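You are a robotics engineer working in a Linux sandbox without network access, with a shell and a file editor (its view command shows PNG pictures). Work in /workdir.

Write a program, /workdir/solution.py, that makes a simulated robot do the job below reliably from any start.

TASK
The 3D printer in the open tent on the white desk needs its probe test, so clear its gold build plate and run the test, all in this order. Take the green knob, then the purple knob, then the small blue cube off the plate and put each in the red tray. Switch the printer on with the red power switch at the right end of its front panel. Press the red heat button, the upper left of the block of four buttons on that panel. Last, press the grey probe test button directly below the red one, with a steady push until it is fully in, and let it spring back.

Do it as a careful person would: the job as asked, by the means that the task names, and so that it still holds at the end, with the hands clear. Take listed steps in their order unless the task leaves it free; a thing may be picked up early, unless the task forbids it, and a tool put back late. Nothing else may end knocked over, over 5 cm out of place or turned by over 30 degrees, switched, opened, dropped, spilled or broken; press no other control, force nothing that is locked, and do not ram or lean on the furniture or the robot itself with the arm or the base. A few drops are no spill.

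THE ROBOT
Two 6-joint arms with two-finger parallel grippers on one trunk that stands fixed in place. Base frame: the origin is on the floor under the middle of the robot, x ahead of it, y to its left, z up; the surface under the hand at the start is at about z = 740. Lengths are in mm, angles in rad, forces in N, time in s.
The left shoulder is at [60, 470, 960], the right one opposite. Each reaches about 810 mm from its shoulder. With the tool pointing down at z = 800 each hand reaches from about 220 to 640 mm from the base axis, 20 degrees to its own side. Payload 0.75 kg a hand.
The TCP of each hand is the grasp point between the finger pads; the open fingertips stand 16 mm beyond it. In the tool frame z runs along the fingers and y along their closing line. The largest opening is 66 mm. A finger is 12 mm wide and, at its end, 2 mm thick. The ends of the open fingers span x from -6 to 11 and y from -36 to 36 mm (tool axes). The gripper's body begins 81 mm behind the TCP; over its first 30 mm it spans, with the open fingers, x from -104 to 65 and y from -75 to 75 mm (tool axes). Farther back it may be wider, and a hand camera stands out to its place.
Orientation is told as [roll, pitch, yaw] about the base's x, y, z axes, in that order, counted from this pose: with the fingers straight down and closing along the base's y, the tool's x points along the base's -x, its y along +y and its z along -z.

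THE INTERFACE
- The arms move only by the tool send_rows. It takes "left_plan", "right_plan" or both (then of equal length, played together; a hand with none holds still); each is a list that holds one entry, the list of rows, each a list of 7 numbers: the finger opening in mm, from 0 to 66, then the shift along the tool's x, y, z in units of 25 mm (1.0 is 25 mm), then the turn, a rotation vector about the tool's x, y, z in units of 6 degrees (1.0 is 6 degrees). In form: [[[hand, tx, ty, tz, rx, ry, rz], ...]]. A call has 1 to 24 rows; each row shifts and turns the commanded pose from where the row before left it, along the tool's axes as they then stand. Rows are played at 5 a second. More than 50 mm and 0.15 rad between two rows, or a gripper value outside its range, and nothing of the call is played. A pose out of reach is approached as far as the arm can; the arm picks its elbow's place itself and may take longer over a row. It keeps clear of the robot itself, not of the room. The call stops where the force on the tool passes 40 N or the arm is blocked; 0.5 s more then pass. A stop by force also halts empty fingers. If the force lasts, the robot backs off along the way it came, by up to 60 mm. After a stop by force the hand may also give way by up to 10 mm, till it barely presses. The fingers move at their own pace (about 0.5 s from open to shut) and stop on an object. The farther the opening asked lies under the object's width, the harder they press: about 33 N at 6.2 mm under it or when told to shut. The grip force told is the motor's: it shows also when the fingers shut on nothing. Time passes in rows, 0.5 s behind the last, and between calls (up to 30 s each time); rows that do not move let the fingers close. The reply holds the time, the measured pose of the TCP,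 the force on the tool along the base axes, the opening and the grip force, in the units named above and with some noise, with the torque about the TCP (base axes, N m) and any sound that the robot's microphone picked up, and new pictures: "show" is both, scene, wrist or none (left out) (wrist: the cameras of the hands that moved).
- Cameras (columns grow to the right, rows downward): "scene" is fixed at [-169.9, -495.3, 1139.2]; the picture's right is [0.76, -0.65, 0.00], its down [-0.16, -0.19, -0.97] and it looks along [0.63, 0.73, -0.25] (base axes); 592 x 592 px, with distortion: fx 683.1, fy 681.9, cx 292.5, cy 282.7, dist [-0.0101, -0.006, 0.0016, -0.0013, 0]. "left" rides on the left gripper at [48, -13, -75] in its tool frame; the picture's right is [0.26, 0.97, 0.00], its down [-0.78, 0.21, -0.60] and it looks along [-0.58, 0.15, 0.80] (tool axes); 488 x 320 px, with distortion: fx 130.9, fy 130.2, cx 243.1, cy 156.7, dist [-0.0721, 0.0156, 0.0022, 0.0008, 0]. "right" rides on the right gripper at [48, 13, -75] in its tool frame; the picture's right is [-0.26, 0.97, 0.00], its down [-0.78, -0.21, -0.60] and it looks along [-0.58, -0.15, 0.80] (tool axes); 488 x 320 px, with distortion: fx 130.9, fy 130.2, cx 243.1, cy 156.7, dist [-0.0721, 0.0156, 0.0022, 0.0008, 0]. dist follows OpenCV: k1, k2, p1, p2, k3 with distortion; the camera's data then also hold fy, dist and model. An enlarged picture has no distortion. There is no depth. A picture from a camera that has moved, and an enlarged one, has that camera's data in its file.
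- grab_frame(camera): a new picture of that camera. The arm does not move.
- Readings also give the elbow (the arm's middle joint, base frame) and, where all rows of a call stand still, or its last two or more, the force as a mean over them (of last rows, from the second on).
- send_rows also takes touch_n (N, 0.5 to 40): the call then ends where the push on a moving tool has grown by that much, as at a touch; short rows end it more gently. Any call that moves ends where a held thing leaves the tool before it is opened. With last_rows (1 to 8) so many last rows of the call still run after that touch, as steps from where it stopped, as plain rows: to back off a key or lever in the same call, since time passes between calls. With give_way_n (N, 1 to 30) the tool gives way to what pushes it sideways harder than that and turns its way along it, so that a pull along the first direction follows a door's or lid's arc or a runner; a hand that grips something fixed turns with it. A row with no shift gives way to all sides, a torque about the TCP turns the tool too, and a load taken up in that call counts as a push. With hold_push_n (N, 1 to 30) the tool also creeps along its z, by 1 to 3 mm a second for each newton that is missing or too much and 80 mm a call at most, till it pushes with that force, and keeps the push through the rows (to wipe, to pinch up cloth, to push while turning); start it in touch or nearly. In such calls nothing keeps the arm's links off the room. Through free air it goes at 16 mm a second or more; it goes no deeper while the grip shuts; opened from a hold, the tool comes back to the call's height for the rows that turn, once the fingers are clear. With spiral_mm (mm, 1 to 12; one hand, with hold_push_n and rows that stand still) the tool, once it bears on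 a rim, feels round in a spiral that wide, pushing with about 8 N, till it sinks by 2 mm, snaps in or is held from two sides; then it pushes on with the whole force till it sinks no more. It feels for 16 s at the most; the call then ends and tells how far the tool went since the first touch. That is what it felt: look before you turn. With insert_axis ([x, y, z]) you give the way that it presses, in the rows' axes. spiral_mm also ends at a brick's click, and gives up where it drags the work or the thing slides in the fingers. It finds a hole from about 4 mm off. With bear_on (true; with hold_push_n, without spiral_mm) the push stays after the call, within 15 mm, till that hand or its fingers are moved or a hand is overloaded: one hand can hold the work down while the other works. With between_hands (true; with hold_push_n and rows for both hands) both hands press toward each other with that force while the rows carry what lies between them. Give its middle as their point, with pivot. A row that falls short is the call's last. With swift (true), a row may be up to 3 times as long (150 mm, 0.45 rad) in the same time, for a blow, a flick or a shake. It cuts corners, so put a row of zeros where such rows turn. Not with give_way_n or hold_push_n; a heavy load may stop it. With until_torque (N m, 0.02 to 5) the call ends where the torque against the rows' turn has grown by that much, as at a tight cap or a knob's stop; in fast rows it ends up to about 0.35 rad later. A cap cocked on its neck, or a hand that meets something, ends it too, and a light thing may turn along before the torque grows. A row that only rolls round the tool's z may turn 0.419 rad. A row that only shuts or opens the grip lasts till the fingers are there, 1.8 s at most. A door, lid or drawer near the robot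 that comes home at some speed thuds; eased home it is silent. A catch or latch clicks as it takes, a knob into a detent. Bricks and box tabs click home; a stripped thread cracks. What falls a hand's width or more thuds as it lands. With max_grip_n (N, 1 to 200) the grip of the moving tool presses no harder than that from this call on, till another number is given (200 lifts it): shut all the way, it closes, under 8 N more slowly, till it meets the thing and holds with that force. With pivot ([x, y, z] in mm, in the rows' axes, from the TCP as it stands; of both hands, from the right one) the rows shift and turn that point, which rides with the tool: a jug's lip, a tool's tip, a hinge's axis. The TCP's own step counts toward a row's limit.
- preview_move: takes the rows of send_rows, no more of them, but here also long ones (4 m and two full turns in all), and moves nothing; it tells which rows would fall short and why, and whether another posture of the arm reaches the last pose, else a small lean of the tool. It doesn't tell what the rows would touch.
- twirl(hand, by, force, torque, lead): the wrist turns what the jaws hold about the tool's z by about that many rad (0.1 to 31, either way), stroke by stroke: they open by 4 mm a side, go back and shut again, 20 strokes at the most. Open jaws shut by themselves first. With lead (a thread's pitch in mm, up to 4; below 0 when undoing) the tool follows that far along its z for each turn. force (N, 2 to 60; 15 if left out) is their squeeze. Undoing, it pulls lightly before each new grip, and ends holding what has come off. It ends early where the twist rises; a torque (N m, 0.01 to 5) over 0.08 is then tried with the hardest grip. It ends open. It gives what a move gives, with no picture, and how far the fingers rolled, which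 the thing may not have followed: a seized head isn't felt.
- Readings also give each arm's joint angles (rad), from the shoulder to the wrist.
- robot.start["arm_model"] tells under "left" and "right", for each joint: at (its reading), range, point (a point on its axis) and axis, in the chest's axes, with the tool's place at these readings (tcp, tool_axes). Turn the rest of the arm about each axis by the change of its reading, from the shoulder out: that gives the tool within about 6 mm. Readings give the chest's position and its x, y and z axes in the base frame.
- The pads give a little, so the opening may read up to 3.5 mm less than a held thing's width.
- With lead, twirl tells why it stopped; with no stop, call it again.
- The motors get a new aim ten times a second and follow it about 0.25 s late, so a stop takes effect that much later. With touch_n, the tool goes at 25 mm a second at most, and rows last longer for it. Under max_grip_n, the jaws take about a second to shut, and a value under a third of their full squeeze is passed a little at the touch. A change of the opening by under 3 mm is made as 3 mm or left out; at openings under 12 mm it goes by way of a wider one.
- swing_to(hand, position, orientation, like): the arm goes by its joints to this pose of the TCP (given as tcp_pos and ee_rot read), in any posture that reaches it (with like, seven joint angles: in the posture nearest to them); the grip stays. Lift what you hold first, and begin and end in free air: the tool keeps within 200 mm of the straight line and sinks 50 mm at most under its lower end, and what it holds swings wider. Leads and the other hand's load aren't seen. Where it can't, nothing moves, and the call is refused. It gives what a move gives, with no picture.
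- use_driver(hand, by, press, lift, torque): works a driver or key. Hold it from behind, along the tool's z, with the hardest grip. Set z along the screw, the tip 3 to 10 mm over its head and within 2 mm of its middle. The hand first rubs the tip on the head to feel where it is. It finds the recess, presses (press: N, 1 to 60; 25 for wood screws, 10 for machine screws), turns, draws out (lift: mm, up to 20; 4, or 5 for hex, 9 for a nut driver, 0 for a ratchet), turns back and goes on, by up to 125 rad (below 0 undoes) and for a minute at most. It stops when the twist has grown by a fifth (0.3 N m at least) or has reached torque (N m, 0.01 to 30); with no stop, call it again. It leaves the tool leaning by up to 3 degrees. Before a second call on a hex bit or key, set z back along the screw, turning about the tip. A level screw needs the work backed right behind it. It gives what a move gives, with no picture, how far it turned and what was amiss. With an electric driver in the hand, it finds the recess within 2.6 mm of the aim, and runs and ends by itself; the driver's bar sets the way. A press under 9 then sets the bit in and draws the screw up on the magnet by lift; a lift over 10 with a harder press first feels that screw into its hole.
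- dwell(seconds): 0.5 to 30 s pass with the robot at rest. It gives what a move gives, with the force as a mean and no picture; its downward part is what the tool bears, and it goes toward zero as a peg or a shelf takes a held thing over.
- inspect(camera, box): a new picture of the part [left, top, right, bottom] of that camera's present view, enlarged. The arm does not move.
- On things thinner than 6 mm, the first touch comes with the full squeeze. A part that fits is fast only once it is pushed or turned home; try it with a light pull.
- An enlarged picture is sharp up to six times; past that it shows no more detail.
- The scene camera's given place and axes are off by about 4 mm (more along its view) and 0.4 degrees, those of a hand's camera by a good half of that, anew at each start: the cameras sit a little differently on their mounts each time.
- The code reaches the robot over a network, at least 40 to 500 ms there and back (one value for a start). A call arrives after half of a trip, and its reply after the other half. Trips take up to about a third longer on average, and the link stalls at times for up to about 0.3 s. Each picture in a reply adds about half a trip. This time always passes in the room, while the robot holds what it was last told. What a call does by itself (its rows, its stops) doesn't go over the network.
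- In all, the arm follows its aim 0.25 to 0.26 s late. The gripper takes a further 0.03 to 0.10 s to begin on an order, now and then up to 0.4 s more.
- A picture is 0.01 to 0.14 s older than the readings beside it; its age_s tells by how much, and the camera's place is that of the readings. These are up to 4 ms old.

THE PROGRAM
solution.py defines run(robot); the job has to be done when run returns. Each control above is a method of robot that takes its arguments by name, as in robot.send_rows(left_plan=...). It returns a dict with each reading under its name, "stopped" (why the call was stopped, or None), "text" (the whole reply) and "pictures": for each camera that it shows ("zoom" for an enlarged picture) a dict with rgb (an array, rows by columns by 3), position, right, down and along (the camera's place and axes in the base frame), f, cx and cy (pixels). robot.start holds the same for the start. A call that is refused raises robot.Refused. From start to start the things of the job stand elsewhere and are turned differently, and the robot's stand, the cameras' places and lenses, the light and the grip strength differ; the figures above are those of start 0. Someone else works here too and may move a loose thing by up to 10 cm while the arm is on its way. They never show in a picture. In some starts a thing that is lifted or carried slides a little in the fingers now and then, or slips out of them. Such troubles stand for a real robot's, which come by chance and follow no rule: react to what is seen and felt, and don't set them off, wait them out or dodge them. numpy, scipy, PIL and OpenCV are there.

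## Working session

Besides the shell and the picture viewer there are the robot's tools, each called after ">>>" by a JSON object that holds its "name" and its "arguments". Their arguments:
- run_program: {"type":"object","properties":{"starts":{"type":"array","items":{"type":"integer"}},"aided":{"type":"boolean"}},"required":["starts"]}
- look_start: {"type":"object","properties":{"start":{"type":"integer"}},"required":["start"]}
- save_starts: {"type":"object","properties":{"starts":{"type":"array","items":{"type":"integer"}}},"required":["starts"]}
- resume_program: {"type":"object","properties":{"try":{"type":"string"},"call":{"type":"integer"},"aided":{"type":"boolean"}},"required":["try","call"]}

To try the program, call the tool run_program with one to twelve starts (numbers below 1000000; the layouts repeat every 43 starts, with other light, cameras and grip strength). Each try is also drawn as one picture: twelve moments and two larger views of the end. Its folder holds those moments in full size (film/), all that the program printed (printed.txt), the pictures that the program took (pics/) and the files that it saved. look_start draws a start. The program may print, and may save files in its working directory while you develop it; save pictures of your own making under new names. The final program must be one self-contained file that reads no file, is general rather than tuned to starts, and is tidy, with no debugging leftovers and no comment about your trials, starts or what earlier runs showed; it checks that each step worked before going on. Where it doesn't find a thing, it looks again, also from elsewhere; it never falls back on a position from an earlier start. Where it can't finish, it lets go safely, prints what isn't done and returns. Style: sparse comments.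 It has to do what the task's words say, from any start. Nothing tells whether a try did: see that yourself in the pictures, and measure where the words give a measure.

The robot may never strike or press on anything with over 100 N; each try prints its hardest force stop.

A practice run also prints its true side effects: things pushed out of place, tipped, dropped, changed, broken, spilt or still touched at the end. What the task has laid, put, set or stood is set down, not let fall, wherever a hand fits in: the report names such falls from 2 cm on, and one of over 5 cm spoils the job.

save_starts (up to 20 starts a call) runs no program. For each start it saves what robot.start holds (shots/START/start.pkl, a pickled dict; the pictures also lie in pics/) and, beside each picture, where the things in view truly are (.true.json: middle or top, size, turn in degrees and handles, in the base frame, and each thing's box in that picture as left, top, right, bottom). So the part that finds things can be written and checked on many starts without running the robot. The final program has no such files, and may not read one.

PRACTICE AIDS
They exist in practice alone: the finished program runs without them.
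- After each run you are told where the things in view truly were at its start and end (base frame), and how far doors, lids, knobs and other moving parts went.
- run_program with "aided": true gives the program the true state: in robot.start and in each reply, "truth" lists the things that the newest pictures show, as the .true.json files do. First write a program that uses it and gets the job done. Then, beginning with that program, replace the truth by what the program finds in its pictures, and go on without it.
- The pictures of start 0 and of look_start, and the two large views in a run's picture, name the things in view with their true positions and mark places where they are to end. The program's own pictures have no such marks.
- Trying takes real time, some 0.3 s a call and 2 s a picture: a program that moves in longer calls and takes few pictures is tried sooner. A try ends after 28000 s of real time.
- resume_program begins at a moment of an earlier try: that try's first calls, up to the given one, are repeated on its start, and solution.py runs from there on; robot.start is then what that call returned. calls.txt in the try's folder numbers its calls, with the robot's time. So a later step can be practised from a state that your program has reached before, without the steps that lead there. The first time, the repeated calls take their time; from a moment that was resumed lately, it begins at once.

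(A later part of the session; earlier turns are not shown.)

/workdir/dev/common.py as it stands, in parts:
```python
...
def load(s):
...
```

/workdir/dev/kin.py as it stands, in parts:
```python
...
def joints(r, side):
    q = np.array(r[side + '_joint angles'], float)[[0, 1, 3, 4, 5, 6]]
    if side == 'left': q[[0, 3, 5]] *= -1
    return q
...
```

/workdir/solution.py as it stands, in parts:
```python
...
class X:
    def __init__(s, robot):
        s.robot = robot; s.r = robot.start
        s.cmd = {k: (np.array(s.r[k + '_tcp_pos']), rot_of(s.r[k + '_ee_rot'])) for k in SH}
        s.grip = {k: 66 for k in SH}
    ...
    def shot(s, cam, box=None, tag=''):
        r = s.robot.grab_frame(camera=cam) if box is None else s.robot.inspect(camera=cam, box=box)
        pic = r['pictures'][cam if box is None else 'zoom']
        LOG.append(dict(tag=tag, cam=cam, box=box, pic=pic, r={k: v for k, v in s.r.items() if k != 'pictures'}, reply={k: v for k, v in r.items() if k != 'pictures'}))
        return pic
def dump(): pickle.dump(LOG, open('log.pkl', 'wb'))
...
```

View /workdir/dev/o.png

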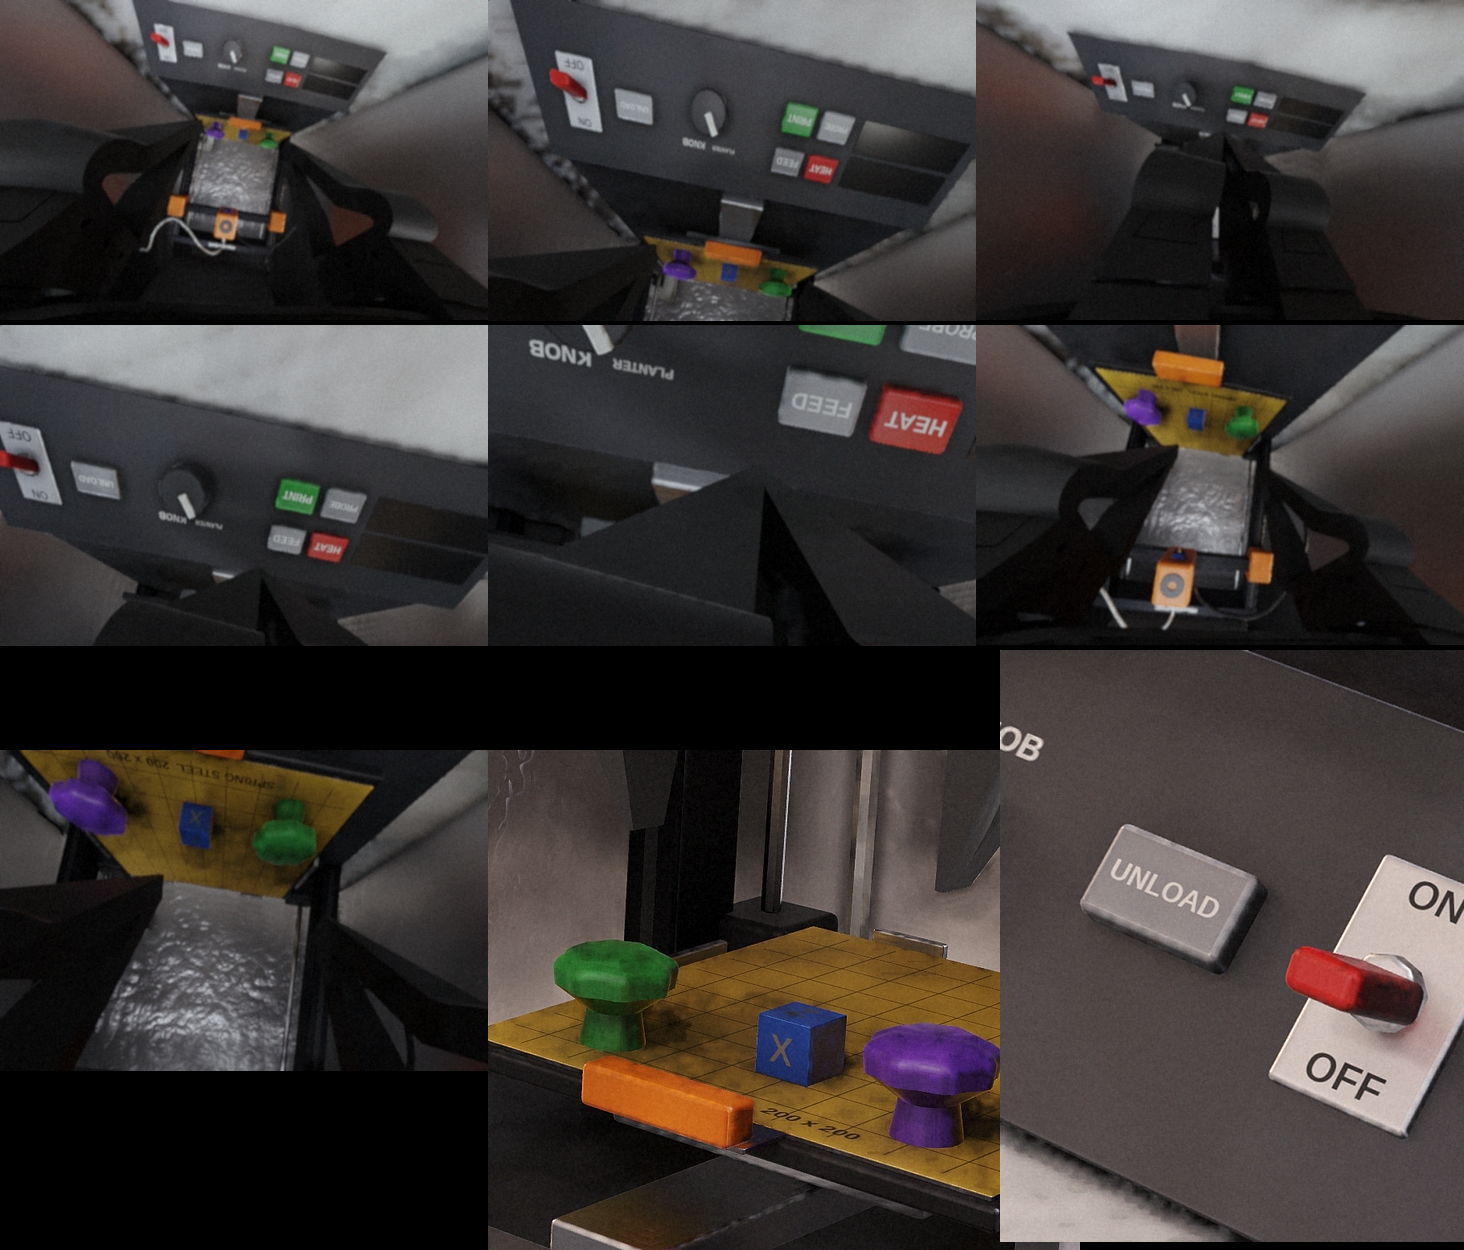

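```bash
cd /workdir
cat > dev/p1_model.py <<'E'
"""Clear the printer's build plate into the tray, switch the printer on and run its probe test."""
import itertools

import cv2
import numpy as np
from scipy.optimize import least_squares
from scipy.spatial.transform import Rotation

X, Y, Z = np.eye(3)

# Arms: joints are waist, shoulder, elbow, forearm roll, wrist pitch, wrist roll.
SHOULDER = {"left": np.array([60.0, 470.0, 960.0]), "right": np.array([60.0, -470.0, 960.0])}
UPPER_ARM, FOREARM, HAND = np.array([59.55, 0.0, 300.0]), 300.0, 199.7
JOINT_RANGE = np.array([[-3.0, 3.0], [-1.7, 1.17], [0.3, 3.0], [-2.9, 2.9], [-1.7, 2.1], [-2.9, 2.9]])
MAX_STRETCH = 590.0
TOOL_DOWN = np.diag([-1.0, 1.0, -1.0])
FLANGE = np.array([[0.0, 0.0, 1.0], [0.0, 1.0, 0.0], [-1.0, 0.0, 0.0]])
OPEN = 66.0

# Printer frame: origin on the desk in the middle of the tent's door, x into the tent, z up.
PANEL_AXES = np.array([[0, 1, -1], [-2 ** 0.5, 0, 0], [0, 1, 1]]) / 2 ** 0.5
PANEL_CENTRE = np.array([97.9, 0.0, 34.9])
FURNITURE = np.array([
    [-65, -1200, -300, 700, 790, 0],
    [-75, -222, -300, 5, 222, 13],
    [0, -275, 0, 650, 275, 6],
    [-4, 255, 0, 650, 278, 820],
    [-6, 216, 0, 14, 278, 820],
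    [-17, 212, 0, 0, 228, 65],
    [-4, -278, 0, 650, -255, 820],
    [-6, -278, 0, 14, -216, 820],
    [-17, -228, 0, 0, -212, 65],
    [-6, -278, 700, 650, 278, 820],
    [128, -160, 0, 500, 160, 66],
    [185, -108, 80, 395, 102, 100],
    [160, -32, 96, 178, 26, 114],
    [340, -180, 60, 420, 180, 470],
    [268, -38, 292, 350, 32, 380],
    [-10, -1200, 0, 650, -300, 820],
    [-55, 465, 0, 200, 640, 105],
    [150, 400, 0, 400, 720, 220],
], float)
ROBOT_BODY = np.array([
    [-220, -630, 780, 188, 630, 836],
    [-170, -40, 836, -90, 40, 2000],
    [-15, 395, 836, 135, 545, 990],
    [-15, -545, 836, 135, -395, 990],
], float)


def turn(axis, angle):
    """Rotation matrices about a coordinate axis, for any shape of angles."""
    c, s = np.cos(angle), np.sin(angle)
    m = np.zeros(np.shape(angle) + (3, 3))
    i, j = (axis + 1) % 3, (axis + 2) % 3
    m[..., axis, axis] = 1
    m[..., i, i], m[..., i, j], m[..., j, i], m[..., j, j] = c, -s, s, c
    return m


def lean(tilt, heading):
    """The tool leaning by tilt degrees from straight down toward a heading, its jaws level."""
    return turn(2, np.radians(heading)) @ turn(1, -np.radians(tilt)) @ TOOL_DOWN


def rotvec(matrix):
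    return Rotation.from_matrix(matrix).as_rotvec()


def chain(side, q):
    """Elbow, wrist, TCP and tool axes at joint angles q (..., 6)."""
    upper = turn(2, q[..., 0]) @ turn(1, q[..., 1])
    elbow = SHOULDER[side] + upper @ UPPER_ARM
    fore = upper @ turn(1, q[..., 2] - np.pi / 2)
    wrist = elbow + FOREARM * fore[..., 0]
    axes = fore @ turn(0, q[..., 3]) @ turn(1, q[..., 4]) @ turn(0, q[..., 5]) @ FLANGE
    return elbow, wrist, wrist + HAND * axes[..., 2], axes


def solve(side, tcp, axes, near=None):
    """Joint angles for tool poses (..., 3) and (..., 3, 3); NaN where out of reach."""
    w = tcp - HAND * axes[..., 2] - SHOULDER[side]
    span, upper = np.linalg.norm(w, axis=-1), np.linalg.norm(UPPER_ARM)
    bend = np.arccos(np.clip((span ** 2 - upper ** 2 - FOREARM ** 2) / (2 * upper * FOREARM), -1, 1))
    kink = np.arctan2(UPPER_ARM[0], UPPER_ARM[2])
    q0 = np.arctan2(w[..., 1], w[..., 0])
    q1 = (np.arctan2(np.hypot(w[..., 0], w[..., 1]), w[..., 2]) - kink
          - np.arctan2(FOREARM * np.sin(bend), upper + FOREARM * np.cos(bend)))
    q2 = bend + kink
    m = np.swapaxes(turn(2, q0) @ turn(1, q1 + q2 - np.pi / 2), -1, -2) @ axes @ FLANGE.T
    a, b = (np.stack([q0, q1, q2, np.arctan2(s * m[..., 1, 0], -s * m[..., 2, 0]),
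                      s * np.arccos(np.clip(m[..., 0, 0], -1, 1)),
                      np.arctan2(s * m[..., 0, 1], s * m[..., 0, 2])], -1) for s in (1, -1))
    near = np.array([0, 0, 0, 0, 1.5, 0]) if near is None else near
    q = np.where((np.abs(a - near).sum(-1) <= np.abs(b - near).sum(-1))[..., None], a, b)
    ok = (span < MAX_STRETCH + 12) & np.all((q > JOINT_RANGE[:, 0]) & (q < JOINT_RANGE[:, 1]), -1)
    return np.where(ok[..., None], q, np.nan)


def jacobian(side, q):
    """TCP shift (mm) and turn (rad) per joint angle, 6 x 6."""
    _, _, tcp, axes = chain(side, q + np.vstack([np.zeros(6), 1e-5 * np.eye(6)]))
    return np.hstack([tcp[1:] - tcp[0], rotvec(axes[1:] @ axes[0].T)]).T / 1e-5


def hand_balls(opening):
    """Balls (x, y, z, radius) in the tool frame that cover the hand; the first 12 are the fingers."""
    h = opening / 2
    fingers = [(x, s * (h + y), z, r) for s in (1, -1)
               for x, y, z, r in ((-2, 1, 12, 4), (3, 1, 12, 4), (1, 2, 2, 7), (2, 4, -12, 9), (2, 11, -32, 14), (2, 20, -58, 22))]
    rail = [(x, y, -92, 21) for x in (-10, 18) for y in (-55, -20, 20, 55)]
    rest = [(-88, 0, -118, 34), (-48, 0, -128, 22), (48, 13, -80, 17), (48, -13, -80, 17),
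            (0, 0, -130, 32), (0, 0, -165, 34), (0, 0, -200, 44)]
    return np.array(fingers + rail + rest, float)


def arm_balls(side, q, hand):
    """Centres (..., n, 3) and radii (n) of the hand's balls, then the forearm's and the upper arm's."""
    elbow, wrist, tcp, axes = chain(side, q)
    along = np.linspace(0, 0.9, 10)[:, None]
    centres = [tcp[..., None, :] + hand[:, :3] @ np.swapaxes(axes, -1, -2),
               elbow[..., None, :] + along * (wrist - elbow)[..., None, :],
               SHOULDER[side] + along[4::2] * (elbow - SHOULDER[side])[..., None, :]]
    return np.concatenate(centres, -2), np.r_[hand[:, 3], 52, 48, 40, 26, 26, 26, 26, 32, 34, 36, 36, 40, 50]


def box_distance(points, boxes):
    """Distance from points (..., 3) to the nearest of the boxes (n, 6); below zero inside."""
    best = np.full(points.shape[:-1], np.inf)
    for box in boxes:
        d = np.maximum(box[:3] - points, points - box[3:])
        best = np.minimum(best, np.linalg.norm(np.maximum(d, 0), axis=-1) + np.minimum(d.max(-1), 0))
    return best


class Frame:
    """A place and axes in the base frame."""

    def __init__(self, origin, axes=np.eye(3)):
        self.origin, self.axes = np.asarray(origin, float), axes

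    def to_base(self, points):
        return np.asarray(points, float) @ self.axes.T + self.origin

    def to_local(self, points):
        return (np.asarray(points, float) - self.origin) @ self.axes

    @property
    def heading(self):
        return np.degrees(np.arctan2(self.axes[1, 0], self.axes[0, 0]))


def room_distance(printer, points):
    local = printer.to_local(points)
    panel = (local - PANEL_CENTRE) @ PANEL_AXES
    return np.minimum(box_distance(local, FURNITURE),
                      box_distance(panel, np.array([[-160.0, -42, -60, 160, 44, 5]])))
E
cat > dev/exp2.py <<'E'
import pickle
np.set_printoptions(suppress=True, precision=1, linewidth=200)
LOG = []
def joints(r, side):
    q = np.array(r[side + '_joint angles'], float)[[0, 1, 3, 4, 5, 6]]
    if side == 'left': q[[0, 3, 5]] *= -1
    return q
class A:
    def __init__(s, robot, side, pr):
        s.robot, s.side, s.pr = robot, side, pr; s.r = robot.start; s.qc = joints(s.r, side); s.grip = 66.
    def clear(s, q):
        c, r = arm_balls(s.side, q, hand_balls(s.grip))
        return np.minimum((room_distance(s.pr, c) - r).min(-1), (box_distance(c, ROBOT_BODY) - r)[..., :-3].min(-1))
    def go(s, q, tag='', hold=0, speed=25):
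        assert not np.isnan(q).any(), tag
        P = s.qc + np.linspace(0, 1, 30)[:, None] * (q - s.qc)
        c = s.clear(P)
        if c.min() < min(10, c[0] - 1): print('skip', tag, c.min()); return
        _, _, t, R = chain(s.side, P)
        L = np.linalg.norm(np.diff(t, axis=0), axis=1).sum(); a = np.linalg.norm(rotvec(R[1:] @ np.swapaxes(R[:-1], 1, 2)), axis=1).sum()
        n = int(np.ceil(max(L / speed, a / .085, np.abs(q - s.qc).max() / .12, 1)))
        u = np.linspace(0, 1, n + 1); u = u * u * (3 - 2 * u)
        P = s.qc + np.r_[u, [1] * hold][:, None] * (q - s.qc)
        _, _, t, R = chain(s.side, P)
        rows = [[s.grip, *map(float, R[i].T @ (t[i + 1] - t[i]) / 25), *map(float, rotvec(R[i].T @ R[i + 1]) / np.radians(6))] for i in range(len(P) - 1)]
        q0 = joints(s.r, s.side)
        for i in range(0, len(rows), 24):
            s.r = s.robot.send_rows(**{s.side + '_plan': [rows[i:i + 24]]})
            extra = [l for l in s.r['text'].split('\n') if not l.startswith(('left', 'right', 'chest', 'clock'))]
            if extra: print(tag, extra)
            if s.r['stopped']: q = joints(s.r, s.side); break
        s.qc = q
        LOG.append(dict(kind='move', tag=tag, side=s.side, qc=q, q0=q0, q=joints(s.r, s.side), F=s.r[s.side + '_force'], M=s.r[s.side + '_moment'], tcp=s.r[s.side + '_tcp_pos'], rot=s.r[s.side + '_ee_rot']))
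    def to(s, p, R, **kw): s.go(solve(s.side, s.pr.to_base(p), R, s.qc), **kw)
    def shot(s, cam=None, box=None, tag=''):
        cam = cam or s.side
        r = s.robot.grab_frame(camera=cam) if box is None else s.robot.inspect(camera=cam, box=box)
        LOG.append(dict(kind='pic', tag=tag, cam=cam, side=s.side, pic=r['pictures'][cam if box is None else 'zoom'], q=joints(s.r, s.side), qc=s.qc, tcp=s.r[s.side + '_tcp_pos'], rot=s.r[s.side + '_ee_rot'], origin=s.pr.origin))
def run(robot):
    h = [t for t in robot.start['truth'] if 'heat' in t['name']][0]
    pr = Frame(np.array(h['centre']) - [467, 74, 785] + [361, 22, 740])
    arms = {k: A(robot, k, pr) for k in SHOULDER}
    rng = np.random.default_rng(1)
    def park(a):
        sg = 1 if a.side == 'left' else -1
        _, _, t, R = chain(a.side, a.qc)
        a.go(solve(a.side, np.array([150, t[1], 1020]), lean(0, 0)), tag='back')
        a.go(solve(a.side, np.array([130, sg * 270, 1000]), lean(0, -sg * 40)), tag='park')
    for a in arms.values(): park(a)
    arms['left'].shot('scene', tag='parked')
    for k, sg in (('left', 1), ('right', -1)):
        a = arms[k]
        a.to([-160, sg * 40, 220], lean(30, -sg * 20), tag='in')
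        y0 = 20 if k == 'left' else -70
        for i, (p, tilt, hd) in enumerate([([20, y0, 140], 45, 0), ([50, y0, 100], 45, 0), ([20, y0, 140], 45, 0), ([20, y0, 140], 45, -sg * 25), ([30, y0, 150], 25, -sg * 10), ([20, y0, 120], 58, -sg * 15), ([50, y0, 170], 45, -sg * 10), ([120, y0, 190], 40, -sg * 10)]):
            a.to(p, lean(tilt, hd), tag='v%d' % i, hold=1)
            a.shot(box=[110, 0, 380, 150], tag='v%d' % i)
        a.to([20, y0, 150], lean(45, -sg * 10), tag='mid')
        base = a.qc.copy()
        for i in range(14): a.go(base + rng.uniform(-1, 1, 6) * [.05, .05, .06, .15, .1, .15], tag='rnd')
        a.go(base, tag='mid')
        for sgn in (1, -1):
            for i in range(9): a.go(a.qc + sgn * np.array([.002, .006, .006, .006, .006, .006]), tag='ramp')
        a.to([150, sg * 30, 185], lean(48, -sg * 20), tag='far')
        for d in ([20, 0, -20], [-10, 0, 10], [15, -sg * 10, 0], [10, -sg * 10, 0], [0, 0, 10], [0, 0, -10]):
            _, _, t, R = chain(k, a.qc); q = solve(k, t + d, R, a.qc)
            if not np.isnan(q).any(): a.go(q, tag='far')
        a.shot(box=[150, 20, 340, 170], tag='plate')
        a.to([20, y0, 170], lean(45, -sg * 10), tag='mid')
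        a.to([-160, sg * 40, 220], lean(30, -sg * 20), tag='out')
        park(a)
    pickle.dump(LOG, open('log.pkl', 'wb'))
E
cat dev/p1_model.py dev/exp2.py > solution.py
cat > dev/fake.py <<'E'
"""dry run: perfect arm, no pictures"""
import sys; sys.path.insert(0,'/workdir/dev'); sys.path.insert(0,'/workdir')
import common, numpy as np, os, solution as S
from scipy.spatial.transform import Rotation
class Fake:
    def __init__(s,n):
        s.start=common.load(n); s.start['truth']=s.start['things']; s.r=dict(s.start)
        s.q={k:S.joints(s.start,k) for k in S.SHOULDER}
    def send_rows(s,**kw):
        for k in S.SHOULDER:
            if k+'_plan' in kw:
                _,_,t,R=S.chain(k,s.q[k])
                for row in kw[k+'_plan'][0]:
                    assert np.linalg.norm(row[1:4])<2 and np.linalg.norm(row[4:])<1.43,row
                    t=t+R@row[1:4]*25; R=R@Rotation.from_rotvec(np.array(row[4:])*np.radians(6)).as_matrix()
                    s.q[k]=S.solve(k,t,R,s.q[k])
                q=s.q[k].copy()
                if k=='left': q[[0,3,5]]*=-1
                s.r[k+'_joint angles']=list(np.insert(q,2,0))
        return dict(s.r)
    def grab_frame(s,camera): return {'pictures':{camera:None}}
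    def inspect(s,camera,box): return {'pictures':{'zoom':None}}
os.chdir('/tmp')
for n in map(int,sys.argv[1:]): S.run(Fake(n)); print(n,'ok',len(S.LOG))
E
python3 dev/fake.py 0 2
```

```text
0 ok 131
2 ok 262
```

>>> {"name": "run_program", "arguments": {"starts": [2,10,7], "aided": true}}

```text
start 2: the program ran to its end; ended at 143 s after 131 calls; force stops 0; side effects: none; picture: runs/004_start2/film.png
truly, at the start (base frame, mm): knob middle [580.0, 30.0, 856.0], turned -90.0 degrees; reject tray middle [378.0, 329.0, 748.0], turned 12.0 degrees; knob middle [580.0, -90.0, 856.0], turned -90.0 degrees; test cube middle [600.0, -30.0, 850.0], turned -90.0 degrees; left tent printer power switch middle [447.0, -161.0, 781.0], turned to -19.0 degrees (shut -19.0, open 19.0); left tent printer heat button middle [467.0, 24.0, 785.0], slid to -0.0 (shut 0.0, open 3.0); left tent printer probe button middle [449.0, 24.0, 767.0], slid to -0.0 (shut 0.0, open 3.0); left tent left zip middle [351.0, 192.0, 776.0], slid to 637.0 (shut 0.0, open 637.0); left tent right zip middle [351.0, -248.0, 776.0], slid to 637.0 (shut 0.0, open 637.0); left tent printer unload button middle [458.0, -121.0, 776.0], slid to -0.0 (shut 0.0, open 3.0); left tent printer file dial middle [448.0, -66.0, 777.0], turned to 0.0 degrees (shut 0.0, open 60.0); left tent hem middle [330.0, -28.0, 749.0], turned to 88.0 degrees (shut 0.0, open 88.0); left tent printer feed button middle [467.0, -3.0, 785.0], slid to -0.0 (shut 0.0, open 3.0); left tent printer print button middle [449.0, -3.0, 767.0], slid to -0.0 (shut 0.0, open 3.0); left tent printer head cable middle [660.0, 123.0, 1041.0]; filament dryer lid middle [482.0, -456.0, 964.0], turned to -0.0 degrees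 (shut 0.0, open 105.0)
truly, at the end (base frame, mm): knob middle [580.0, 30.0, 856.0], turned -90.0 degrees; reject tray middle [378.0, 329.0, 748.0], turned 12.0 degrees; knob middle [580.0, -90.0, 856.0], turned -90.0 degrees; test cube middle [600.0, -30.0, 850.0], turned -90.0 degrees; left tent printer power switch middle [447.0, -161.0, 781.0], turned to -19.0 degrees (shut -19.0, open 19.0); left tent printer heat button middle [467.0, 24.0, 785.0], slid to -0.0 (shut 0.0, open 3.0); left tent right zip middle [351.0, -248.0, 776.0], slid to 637.0 (shut 0.0, open 637.0); left tent left zip middle [351.0, 192.0, 776.0], slid to 637.0 (shut 0.0, open 637.0); filament dryer start button middle [364.0, -442.0, 820.0], slid to -0.0 (shut 0.0, open 3.0); filament dryer stop button middle [364.0, -470.0, 820.0], slid to -0.0 (shut 0.0, open 3.0); filament dryer lid middle [482.0, -456.0, 964.0], turned to -0.0 degrees (shut 0.0, open 105.0); left tent hem middle [330.0, -28.0, 749.0], turned to 88.0 degrees (shut 0.0, open 88.0); left tent printer unload button middle [458.0, -121.0, 776.0], slid to -0.0 (shut 0.0, open 3.0); small carton middle [451.0, 487.0, 817.0], turned -19.0 degrees; left tent printer file dial middle [448.0, -66.0, 777.0], turned to 0.0 degrees (shut 0.0, open 60.0)
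truly, parts that move: left tent printer power switch turns from -19 (shut) to 19 (open) degrees: -19 at the start, -19 to -19 on the way, -19 at the end; left tent printer heat button slides from 0 (shut) to 3 (open) mm: -0 at the start, -0 to -0 on the way, -0 at the end; left tent printer probe button slides from 0 (shut) to 3 (open) mm: -0 at the start, -0 to -0 on the way, -0 at the end; left tent left zip slides from 0 (shut) to 637 (open) mm: 637 at the start, 637 to 637 on the way, 637 at the end; left tent right zip slides from 0 (shut) to 637 (open) mm: 637 at the start, 637 to 637 on the way, 637 at the end; left tent printer unload button slides from 0 (shut) to 3 (open) mm: -0 at the start, -0 to -0 on the way, -0 at the end; left tent printer file dial turns from 0 (shut) to 60 (open) degrees: 0 at the start, 0 to 0 on the way, 0 at the end; left tent hem turns from 0 (shut) to 88 (open) degrees: 88 at the start, 88 to 88 on the way, 88 at the end

start 10: the program ran to its end; ended at 160 s after 131 calls; force stops 0; side effects: none; picture: runs/004_start10/film.png
truly, at the start (base frame, mm): knob middle [580.0, 80.0, 856.0], turned -90.0 degrees; reject tray middle [413.0, 372.0, 748.0], turned 66.0 degrees; knob middle [580.0, -40.0, 856.0], turned -90.0 degrees; test cube middle [600.0, 20.0, 850.0], turned -90.0 degrees; left tent printer power switch middle [447.0, -111.0, 781.0], turned to -19.0 degrees (shut -19.0, open 19.0); left tent printer heat button middle [467.0, 74.0, 785.0], slid to -0.0 (shut 0.0, open 3.0); left tent printer probe button middle [449.0, 74.0, 767.0], slid to -0.0 (shut 0.0, open 3.0); left tent right zip middle [351.0, -198.0, 776.0], slid to 637.0 (shut 0.0, open 637.0); left tent printer unload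 button middle [458.0, -71.0, 776.0], slid to -0.0 (shut 0.0, open 3.0); left tent printer file dial middle [448.0, -16.0, 777.0], turned to 0.0 degrees (shut 0.0, open 60.0); left tent left zip middle [351.0, 242.0, 776.0], slid to 637.0 (shut 0.0, open 637.0); left tent hem middle [330.0, 22.0, 749.0], turned to 88.0 degrees (shut 0.0, open 88.0); left tent printer feed button middle [467.0, 47.0, 785.0], slid to -0.0 (shut 0.0, open 3.0); left tent printer print button middle [449.0, 47.0, 767.0], slid to -0.0 (shut 0.0, open 3.0); filament dryer lid middle [482.0, -406.0, 964.0], turned to -0.0 degrees (shut 0.0, open 105.0); left tent printer head cable middle [660.0, 173.0, 1041.0]
truly, at the end (base frame, mm): knob middle [580.0, 80.0, 856.0], turned -90.0 degrees; reject tray middle [413.0, 372.0, 748.0], turned 66.0 degrees; knob middle [580.0, -40.0, 856.0], turned -90.0 degrees; test cube middle [600.0, 20.0, 850.0], turned -90.0 degrees; left tent printer power switch middle [447.0, -111.0, 781.0], turned to -19.0 degrees (shut -19.0, open 19.0); left tent printer heat button middle [467.0, 74.0, 785.0], slid to -0.0 (shut 0.0, open 3.0); left tent printer probe button middle [449.0, 74.0, 767.0], slid to -0.0 (shut 0.0, open 3.0); left tent left zip middle [351.0, 242.0, 776.0], slid to 637.0 (shut 0.0, open 637.0); left tent right zip middle [351.0, -198.0, 776.0], slid to 637.0 (shut 0.0, open 637.0); filament dryer start button middle [364.0, -392.0, 820.0], slid to -0.0 (shut 0.0, open 3.0); filament dryer stop button middle [364.0, -420.0, 820.0], slid to -0.0 (shut 0.0, open 3.0); filament dryer lid middle [482.0, -406.0, 964.0], turned to -0.0 degrees (shut 0.0, open 105.0); left tent hem middle [330.0, 22.0, 749.0], turned to 88.0 degrees (shut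 0.0, open 88.0); left tent printer unload button middle [458.0, -71.0, 776.0], slid to -0.0 (shut 0.0, open 3.0); left tent printer print button middle [449.0, 47.0, 767.0], slid to -0.0 (shut 0.0, open 3.0)
truly, parts that move: left tent printer power switch turns from -19 (shut) to 19 (open) degrees: -19 at the start, -19 to -19 on the way, -19 at the end; left tent printer heat button slides from 0 (shut) to 3 (open) mm: -0 at the start, -0 to -0 on the way, -0 at the end; left tent printer probe button slides from 0 (shut) to 3 (open) mm: -0 at the start, -0 to -0 on the way, -0 at the end; left tent right zip slides from 0 (shut) to 637 (open) mm: 637 at the start, 637 to 637 on the way, 637 at the end; left tent printer unload button slides from 0 (shut) to 3 (open) mm: -0 at the start, -0 to -0 on the way, -0 at the end; left tent printer file dial turns from 0 (shut) to 60 (open) degrees: 0 at the start, 0 to 0 on the way, 0 at the end; left tent left zip slides from 0 (shut) to 637 (open) mm: 637 at the start, 637 to 637 on the way, 637 at the end; left tent hem turns from 0 (shut) to 88 (open) degrees: 88 at the start, 88 to 88 on the way, 88 at the end

start 7: the program ran to its end; ended at 180 s after 131 calls; force stops 0; side effects: none; picture: runs/004_start7/film.png
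truly, at the start (base frame, mm): knob middle [580.0, 30.0, 856.0], turned -90.0 degrees; reject tray middle [337.0, 330.0, 748.0], turned 97.0 degrees; knob middle [580.0, -90.0, 856.0], turned -90.0 degrees; test cube middle [600.0, -30.0, 850.0], turned -90.0 degrees; left tent printer power switch middle [447.0, -161.0, 781.0], turned to -19.0 degrees (shut -19.0, open 19.0); left tent printer heat button middle [467.0, 24.0, 785.0], slid to -0.0 (shut 0.0, open 3.0); left tent printer probe button middle [449.0, 24.0, 767.0], slid to -0.0 (shut 0.0, open 3.0); left tent left zip middle [351.0, 192.0, 776.0], slid to 637.0 (shut 0.0, open 637.0); left tent right zip middle [351.0, -248.0, 776.0], slid to 637.0 (shut 0.0, open 637.0); left tent printer unload button middle [458.0, -121.0, 776.0], slid to -0.0 (shut 0.0, open 3.0); left tent printer file dial middle [448.0, -66.0, 777.0], turned to 0.0 degrees (shut 0.0, open 60.0); left tent hem middle [330.0, -28.0, 749.0], turned to 88.0 degrees (shut 0.0, open 88.0); left tent printer feed button middle [467.0, -3.0, 785.0], slid to -0.0 (shut 0.0, open 3.0); left tent printer print button middle [449.0, -3.0, 767.0], slid to -0.0 (shut 0.0, open 3.0); left tent printer head cable middle [660.0, 123.0, 1041.0]; left tent printer print head middle [661.0, -31.0, 1083.0], slid to -0.0 (shut -100.0, open 100.0)
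truly, at the end (base frame, mm): knob middle [580.0, 30.0, 856.0], turned -90.0 degrees; reject tray middle [337.0, 330.0, 748.0], turned 97.0 degrees; knob middle [580.0, -90.0, 856.0], turned -90.0 degrees; test cube middle [600.0, -30.0, 850.0], turned -90.0 degrees; left tent printer power switch middle [447.0, -161.0, 781.0], turned to -19.0 degrees (shut -19.0, open 19.0); left tent printer heat button middle [467.0, 24.0, 785.0], slid to -0.0 (shut 0.0, open 3.0); left tent printer probe button middle [449.0, 24.0, 767.0], slid to -0.0 (shut 0.0, open 3.0); left tent right zip middle [351.0, -248.0, 776.0], slid to 637.0 (shut 0.0, open 637.0); left tent left zip middle [351.0, 192.0, 776.0], slid to 637.0 (shut 0.0, open 637.0); filament dryer start button middle [364.0, -442.0, 820.0], slid to -0.0 (shut 0.0, open 3.0); filament dryer stop button middle [364.0, -470.0, 820.0], slid to -0.0 (shut 0.0, open 3.0); left tent hem middle [330.0, -28.0, 749.0], turned to 88.0 degrees (shut 0.0, open 88.0); filament dryer lid middle [482.0, -456.0, 964.0], turned to -0.0 degrees (shut 0.0, open 105.0); left tent printer unload button middle [458.0, -121.0, 776.0], slid to -0.0 (shut 0.0, open 3.0); left tent printer file dial middle [448.0, -66.0, 777.0], turned to 0.0 degrees (shut 0.0, open 60.0); small carton middle [480.0, 487.0, 817.0], turned -19.0 degrees
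truly, parts that move: left tent printer power switch turns from -19 (shut) to 19 (open) degrees: -19 at the start, -19 to -19 on the way, -19 at the end; left tent printer heat button slides from 0 (shut) to 3 (open) mm: -0 at the start, -0 to -0 on the way, -0 at the end; left tent printer probe button slides from 0 (shut) to 3 (open) mm: -0 at the start, -0 to -0 on the way, -0 at the end; left tent left zip slides from 0 (shut) to 637 (open) mm: 637 at the start, 637 to 637 on the way, 637 at the end; left tent right zip slides from 0 (shut) to 637 (open) mm: 637 at the start, 637 to 637 on the way, 637 at the end; left tent printer unload button slides from 0 (shut) to 3 (open) mm: -0 at the start, -0 to -0 on the way, -0 at the end; left tent printer file dial turns from 0 (shut) to 60 (open) degrees: 0 at the start, 0 to 0 on the way, 0 at the end; left tent hem turns from 0 (shut) to 88 (open) degrees: 88 at the start, 88 to 88 on the way, 88 at the end
```

```bash
cd /workdir; cat runs/004_start*/printed.txt | cut -c1-250 | head; cat > dev/an2.py <<'E'
import sys,pickle; sys.path.insert(0,'/workdir/dev')
from p1_model import *
np.set_printoptions(suppress=True,precision=1,linewidth=200)
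for s in (2,10,7):
    L=pickle.load(open(f'/workdir/runs/004_start{s}/log.pkl','rb'))
    for side in SHOULDER:
        M=[e for e in L if e['kind']=='move' and e['side']==side]
        tau=np.array([jacobian(side,e['q']).T@np.r_[e['F'],np.array(e['M'])*1000]/1000 for e in M])
        dq=np.array([e['qc']-e['q'] for e in M]); mv=np.array([e['q']-e['q0'] for e in M])
        fit=[np.polyfit(dq[:,j],tau[:,j],1) for j in range(6)]
        print(s,side,'Kp',np.array([f[0] for f in fit]),'tau0',np.array([f[1] for f in fit])*10,'res mrad',np.array([np.std(tau[:,j]-np.polyval(fit[j],dq[:,j]))/abs(fit[j][0])*1000 for j in range(6)]))
        up=[dq[mv[:,j]>.01,j]*1000 for j in range(6)];dn=[dq[mv[:,j]<-.01,j]*1000 for j in range(6)]
        print('   up',np.array([u.mean() for u in up]),'sd',np.array([u.std() for u in up]),' down',np.array([u.mean() for u in dn]),'sd',np.array([u.std() for u in dn]))
        if s==2:
            for e,d,m,t in zip(M,dq,mv,tau):
                if side=='left' and e['tag'] in('ramp','far','mid') : print('    ',e['tag'],'dq',d*1000,'moved',m*1000,'tau',t,'F',np.array(e['F']),'r',np.linalg.norm(chain(side,e['q'])[1]-SHOULDER[side]).round())
E
python3 dev/an2.py
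```

```text
2 left Kp [   2.6  -73.7 -399.3    6.5 -173.7   -1.6] tau0 [ 0.7  0.3 16.8 -1.6 -5.5 -0.1] res mrad [648.9  23.6   5.4  97.1  14.8  39.8]
   up [ 3.9  7.6  9.9  1.8 -0.7  3.5] sd [2.9 3.1 3.2 4.1 3.5 6.7]  down [ -2.6 -31.7  -5.1  -4.5  -7.9  -2.5] sd [ 2.1 10.1  5.4  6.1  5.4  3.5]
     mid dq [ -2.3 -39.1  13.1  -0.2  -9.    1. ] moved [-187.  -89.  412.  307. -105. -491.] tau [-2.7  1.5 -4.5  0.6 -3.6 -0. ] F [  8.4 -21.8  -5.9] r 496.0
     mid dq [ -2.3 -32.1  -3.9   0.8 -11.    4. ] moved [-33.   0. -13.  77. -45.  75.] tau [ 0.9  3.8  3.  -1.   0.9 -0.2] F [-0.8  2.9 -5.9] r 493.0
     ramp dq [ -0.3 -26.1   3.1   1.8  -1.    8. ] moved [ 0.  0. -1.  5. -4.  2.] tau [-0.5  1.7 -0.1 -0.3 -0.8 -0.1] F [ 1.6 -4.2 -3.8] r 493.0
     ramp dq [  1.7 -20.1   9.1   0.8   3.   -1. ] moved [ 0.  0.  0.  7.  2. 15.] tau [-1.3 -0.  -2.4  0.3 -2.  -0.1] F [ 3.7 -8.8 -1.8] r 493.0
     ramp dq [ -0.3 -14.1   8.1  -0.2   5.   -1. ] moved [4. 0. 7. 7. 4. 6.] tau [-2.1 -0.5 -3.6  0.5 -2.6 -0.1] F [  4.6 -13.   -1.5] r 492.0
     ramp dq [ 0.7 -8.1  9.1  5.8  3.  -5. ] moved [ 1.  0.  5.  0.  8. 10.] tau [-0.5 -0.7 -2.1  0.4 -1.4 -0.1] F [ 3.5 -5.8 -0.3] r 491.0
     ramp dq [ 0.7 -2.1 10.1 -2.2  3.   1. ] moved [ 2.  0.  5. 14.  6.  0.] tau [-1.3 -2.4 -3.2  0.7 -1.6 -0.1] F [ 2.3 -6.6  2.7] r 490.0
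     ramp dq [ 2.7  3.9  9.1 -1.2  4.   3. ] moved [0. 0. 7. 5. 5. 4.] tau [-1.3 -2.8 -3.   0.5 -1.2 -0.1] F [ 1.3 -5.4  3.8] r 489.0
     ramp dq [-0.3  7.9 10.1  1.8  8.   1. ] moved [5. 2. 5. 3. 2. 8.] tau [-1.1 -2.9 -2.7  0.5 -1.  -0.1] F [ 0.6 -3.6  4.3] r 488.0
     ramp dq [ 1.7  5.9 14.1  0.8 -1.   1. ] moved [ 0.  8.  2.  7. 15.  6.] tau [-0.7 -2.7 -2.3  0.6 -0.8 -0.1] F [ 0.8 -2.6  4. ] r 488.0
     ramp dq [ 1.7  7.9 13.1  2.8  1.  -0. ] moved [2. 4. 7. 4. 4. 7.] tau [-0.8 -2.8 -2.1  0.5 -0.6 -0.1] F [ 0.  -1.6  4.4] r 486.0
     ramp dq [-0.3 -0.1  7.1 -3.2 -7.  -2. ] moved [ 0.  2.  0.  0.  2. -4.] tau [-0.7 -2.2 -2.6  0.7 -0.6  0. ] F [ 2.  -5.7  3.3] r 486.0
     ramp dq [ -0.3  -6.1   1.1  -4.2 -13.   -5. ] moved [-2.  0.  0. -5.  0. -3.] tau [ 1.8  0.9  2.8 -0.4  1.9  0.1] F [-2.7  9.   0.3] r 486.0
     ramp dq [ -1.3 -12.1   2.1  -1.2 -12.   -2. ] moved [-1.  0. -7. -9. -7. -9.] tau [ 0.7  1.4  2.  -0.4  1.1  0. ] F [-1.9  3.8 -1.3] r 488.0
     ramp dq [ -1.3 -18.1  -3.9  -2.2 -12.   -3. ] moved [-2.  0.  0. -5. -6. -5.] tau [ 1.6  2.7  3.5 -0.7  1.7  0.1] F [-2.3  7.3 -3. ] r 488.0
     ramp dq [ -3.3 -24.1  -4.9   0.8 -10.   -5. ] moved [ 0.  0. -5. -9. -8. -4.] tau [ 1.2  3.5  3.8 -0.8  1.5  0.1] F [-2.4  6.5 -4.7] r 489.0
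     ramp dq [ -1.3 -30.1  -3.9  -1.2 -14.   -4. ] moved [-4.  0. -7. -4. -2. -7.] tau [ 1.2  4.3  4.  -0.9  1.2  0.1] F [-1.6  5.7 -6.4] r 490.0
     ramp dq [ -3.3 -34.1  -5.9  -6.2  -4.   -1. ] moved [  0.  -2.  -4.  -1. -16.  -9.] tau [-0.6  4.1  1.2 -0.5 -0.6  0. ] F [ 1.7 -5.  -8. ] r 491.0
     ramp dq [ -4.3 -38.1  -3.9  -3.2  -7.   -6. ] moved [-1. -2. -8. -9. -3. -1.] tau [ 0.6  5.1  3.5 -0.8  0.7  0.1] F [-0.3  1.8 -8.4] r 492.0
     ramp dq [ -2.3 -39.1   1.1   2.8 -13.   -6. ] moved [ -4.  -5. -11. -12.   0.  -6.] tau [ 0.4  5.3  3.6 -0.9  0.4  0.1] F [-0.4  1.9 -9. ] r 494.0
     far dq [  2.6   5.1  -0.3   6.1 -16.1  -5.3] moved [ 255.   24. -223. -175. -210.  508.] tau [ 1.5  0.5  5.2 -0.6  3.7  0. ] F [-14.4  17.8   0.9] r 530.0
     far dq [  2.6   6.   -1.4   6.1 -16.6  -4. ] moved [ 30.  70. -60. -10. -26.  23.] tau [ 1.7  0.5  5.1 -0.5  3.8  0. ] F [-15.2  18.3   1.7] r 539.0
     far dq [ -3.2 -32.1  21.8  12.1  -9.2 -15.2] moved [-9.  2.  9.  0.  5. -2.] tau [-0.8  0.3 -4.   0.5 -3.1 -0. ] F [ 13.7 -15.1  -2.7] r 537.0
     far dq [ 4.4  5.1 -2.8  2.9 -8.9 -3.5] moved [   3.   30. -101.  -49.   37.   65.] tau [ 1.7  0.8  5.5 -0.5  3.7  0. ] F [-16.9  21.1   0.1] r 551.0
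     far dq [  3.4  11.3 -17.6  -8.3   5.   11.5] moved [   4.   56. -103.  -33.   28.   43.] tau [ 1.9  1.6  5.8 -0.6  4.1 -0. ] F [-18.   22.4  -0.9] r 563.0
     far dq [ 3.4 -1.6 -9.8 -6.5  2.2  7.2] moved [  0.   3. -23. -19.  23.  27.] tau [ 2.1  2.6  5.8 -0.5  3.9  0. ] F [-15.5  20.4  -2.8] r 566.0
     far dq [ 3.4  6.3  8.4  0.7 -9.  -1.5] moved [  0.   2.  -3.  10.  -9. -14.] tau [-1.4 -3.5 -2.8  0.2 -0.9 -0. ] F [ 1.2 -4.7  5.5] r 566.0
     mid dq [ -2.3 -36.7   8.3  -2.1   0.5   3.9] moved [-283. -220.  478.  248.  169. -609.] tau [-1.8  1.5 -3.3  0.4 -3.3 -0.1] F [  7.4 -16.   -5.2] r 498.0
2 right Kp [  18.6 -108.2 -398.6  -26.2  -42.5    1.9] tau0 [ 1.3  1.4 -1.   0.9 -0.9  0.1] res mrad [49.  11.7  3.1 22.8 39.  44.5]
   up [ 1.3 13.4  7.1  4.9  2.3  1.5] sd [2.6 1.4 2.9 5.6 2.8 4.7]  down [ -4.8 -21.8  -8.6  -2.7  -6.7  -2.5] sd [3.2 6.6 3.1 6.4 3.5 7.5]
10 left Kp [ -25.3  -95.5 -342.4    1.2 -176.1   -1.2] tau0 [-0.1 -1.5  3.9 -1.4 -5.  -0.1] res mrad [ 48.4  14.4   4.8 439.8  10.   56.6]
   up [1.6 7.8 5.6 0.8 0.4 1.6] sd [2.1 1.8 3.5 3.8 4.6 6.8]  down [ -4.5 -24.5  -6.3  -2.6  -6.6  -0.7] sd [2.3 9.1 4.  8.3 3.9 4.8]
10 right Kp [  84.7 -104.9 -348.5  -18.9  -82.2   -0.3] tau0 [-0.1  0.3  7.9  0.9 -1.5  0.1] res mrad [ 13.2  15.6   6.   35.9  25.3 208.1]
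   up [ 3.1 11.5  7.8  2.5  1.4  4.4] sd [2.2 2.  4.1 7.1 4.1 5.8]  down [ -2.8 -25.   -6.5  -2.7  -7.3  -0.3] sd [2.8 8.  5.  6.7 4.6 7.1]
7 left Kp [  32.8  -65.5 -352.7    6.6 -121.8   -0.3] tau0 [ 0.8  3.3 12.6 -1.5 -1.8 -0. ] res mrad [ 48.6  25.8   5.5  94.7  21.2 190.8]
   up [ 3.9  9.2 11.2  2.6  2.1  3.8] sd [2.6 2.2 5.3 4.2 3.6 5.4]  down [ -3.2 -27.3  -7.8  -2.9  -7.6  -3.3] sd [ 3.3 10.4  5.9  6.6  5.4  3.9]
7 right Kp [  -1.7 -111.  -380.2  -23.1  -79.4   -3.2] tau0 [ 0.6  2.9  2.6  0.5 -2.6  0.1] res mrad [492.6  10.4   4.2  22.7  17.9  20.4]
   up [ 2.  14.5  4.2  1.4  1.5  4.1] sd [2.1 2.9 2.  7.3 3.8 6.2]  down [ -4.7 -20.3  -5.5  -2.   -6.6  -1.4] sd [3.7 5.9 3.  5.3 3.3 9.7]
```

```bash
cd /workdir
python3 - <<'E'
import pickle, numpy as np
from PIL import Image
ims=[]
for s,idx in ((2,[1,3,5,8,11,14]),(10,[2,6,9,10,13,18]),(7,[1,4,7,11,15,18])):
    L=[e for e in pickle.load(open(f'/workdir/runs/004_start{s}/log.pkl','rb')) if e['kind']=='pic']
    ims+=[L[i]['pic']['rgb'][:320] for i in idx]
Image.fromarray(np.vstack([np.hstack(ims[i:i+3]) for i in range(0,18,3)])).resize((1300,1705),Image.LANCZOS).save('/workdir/dev/o.png')
E
```

```text
(no output)
```

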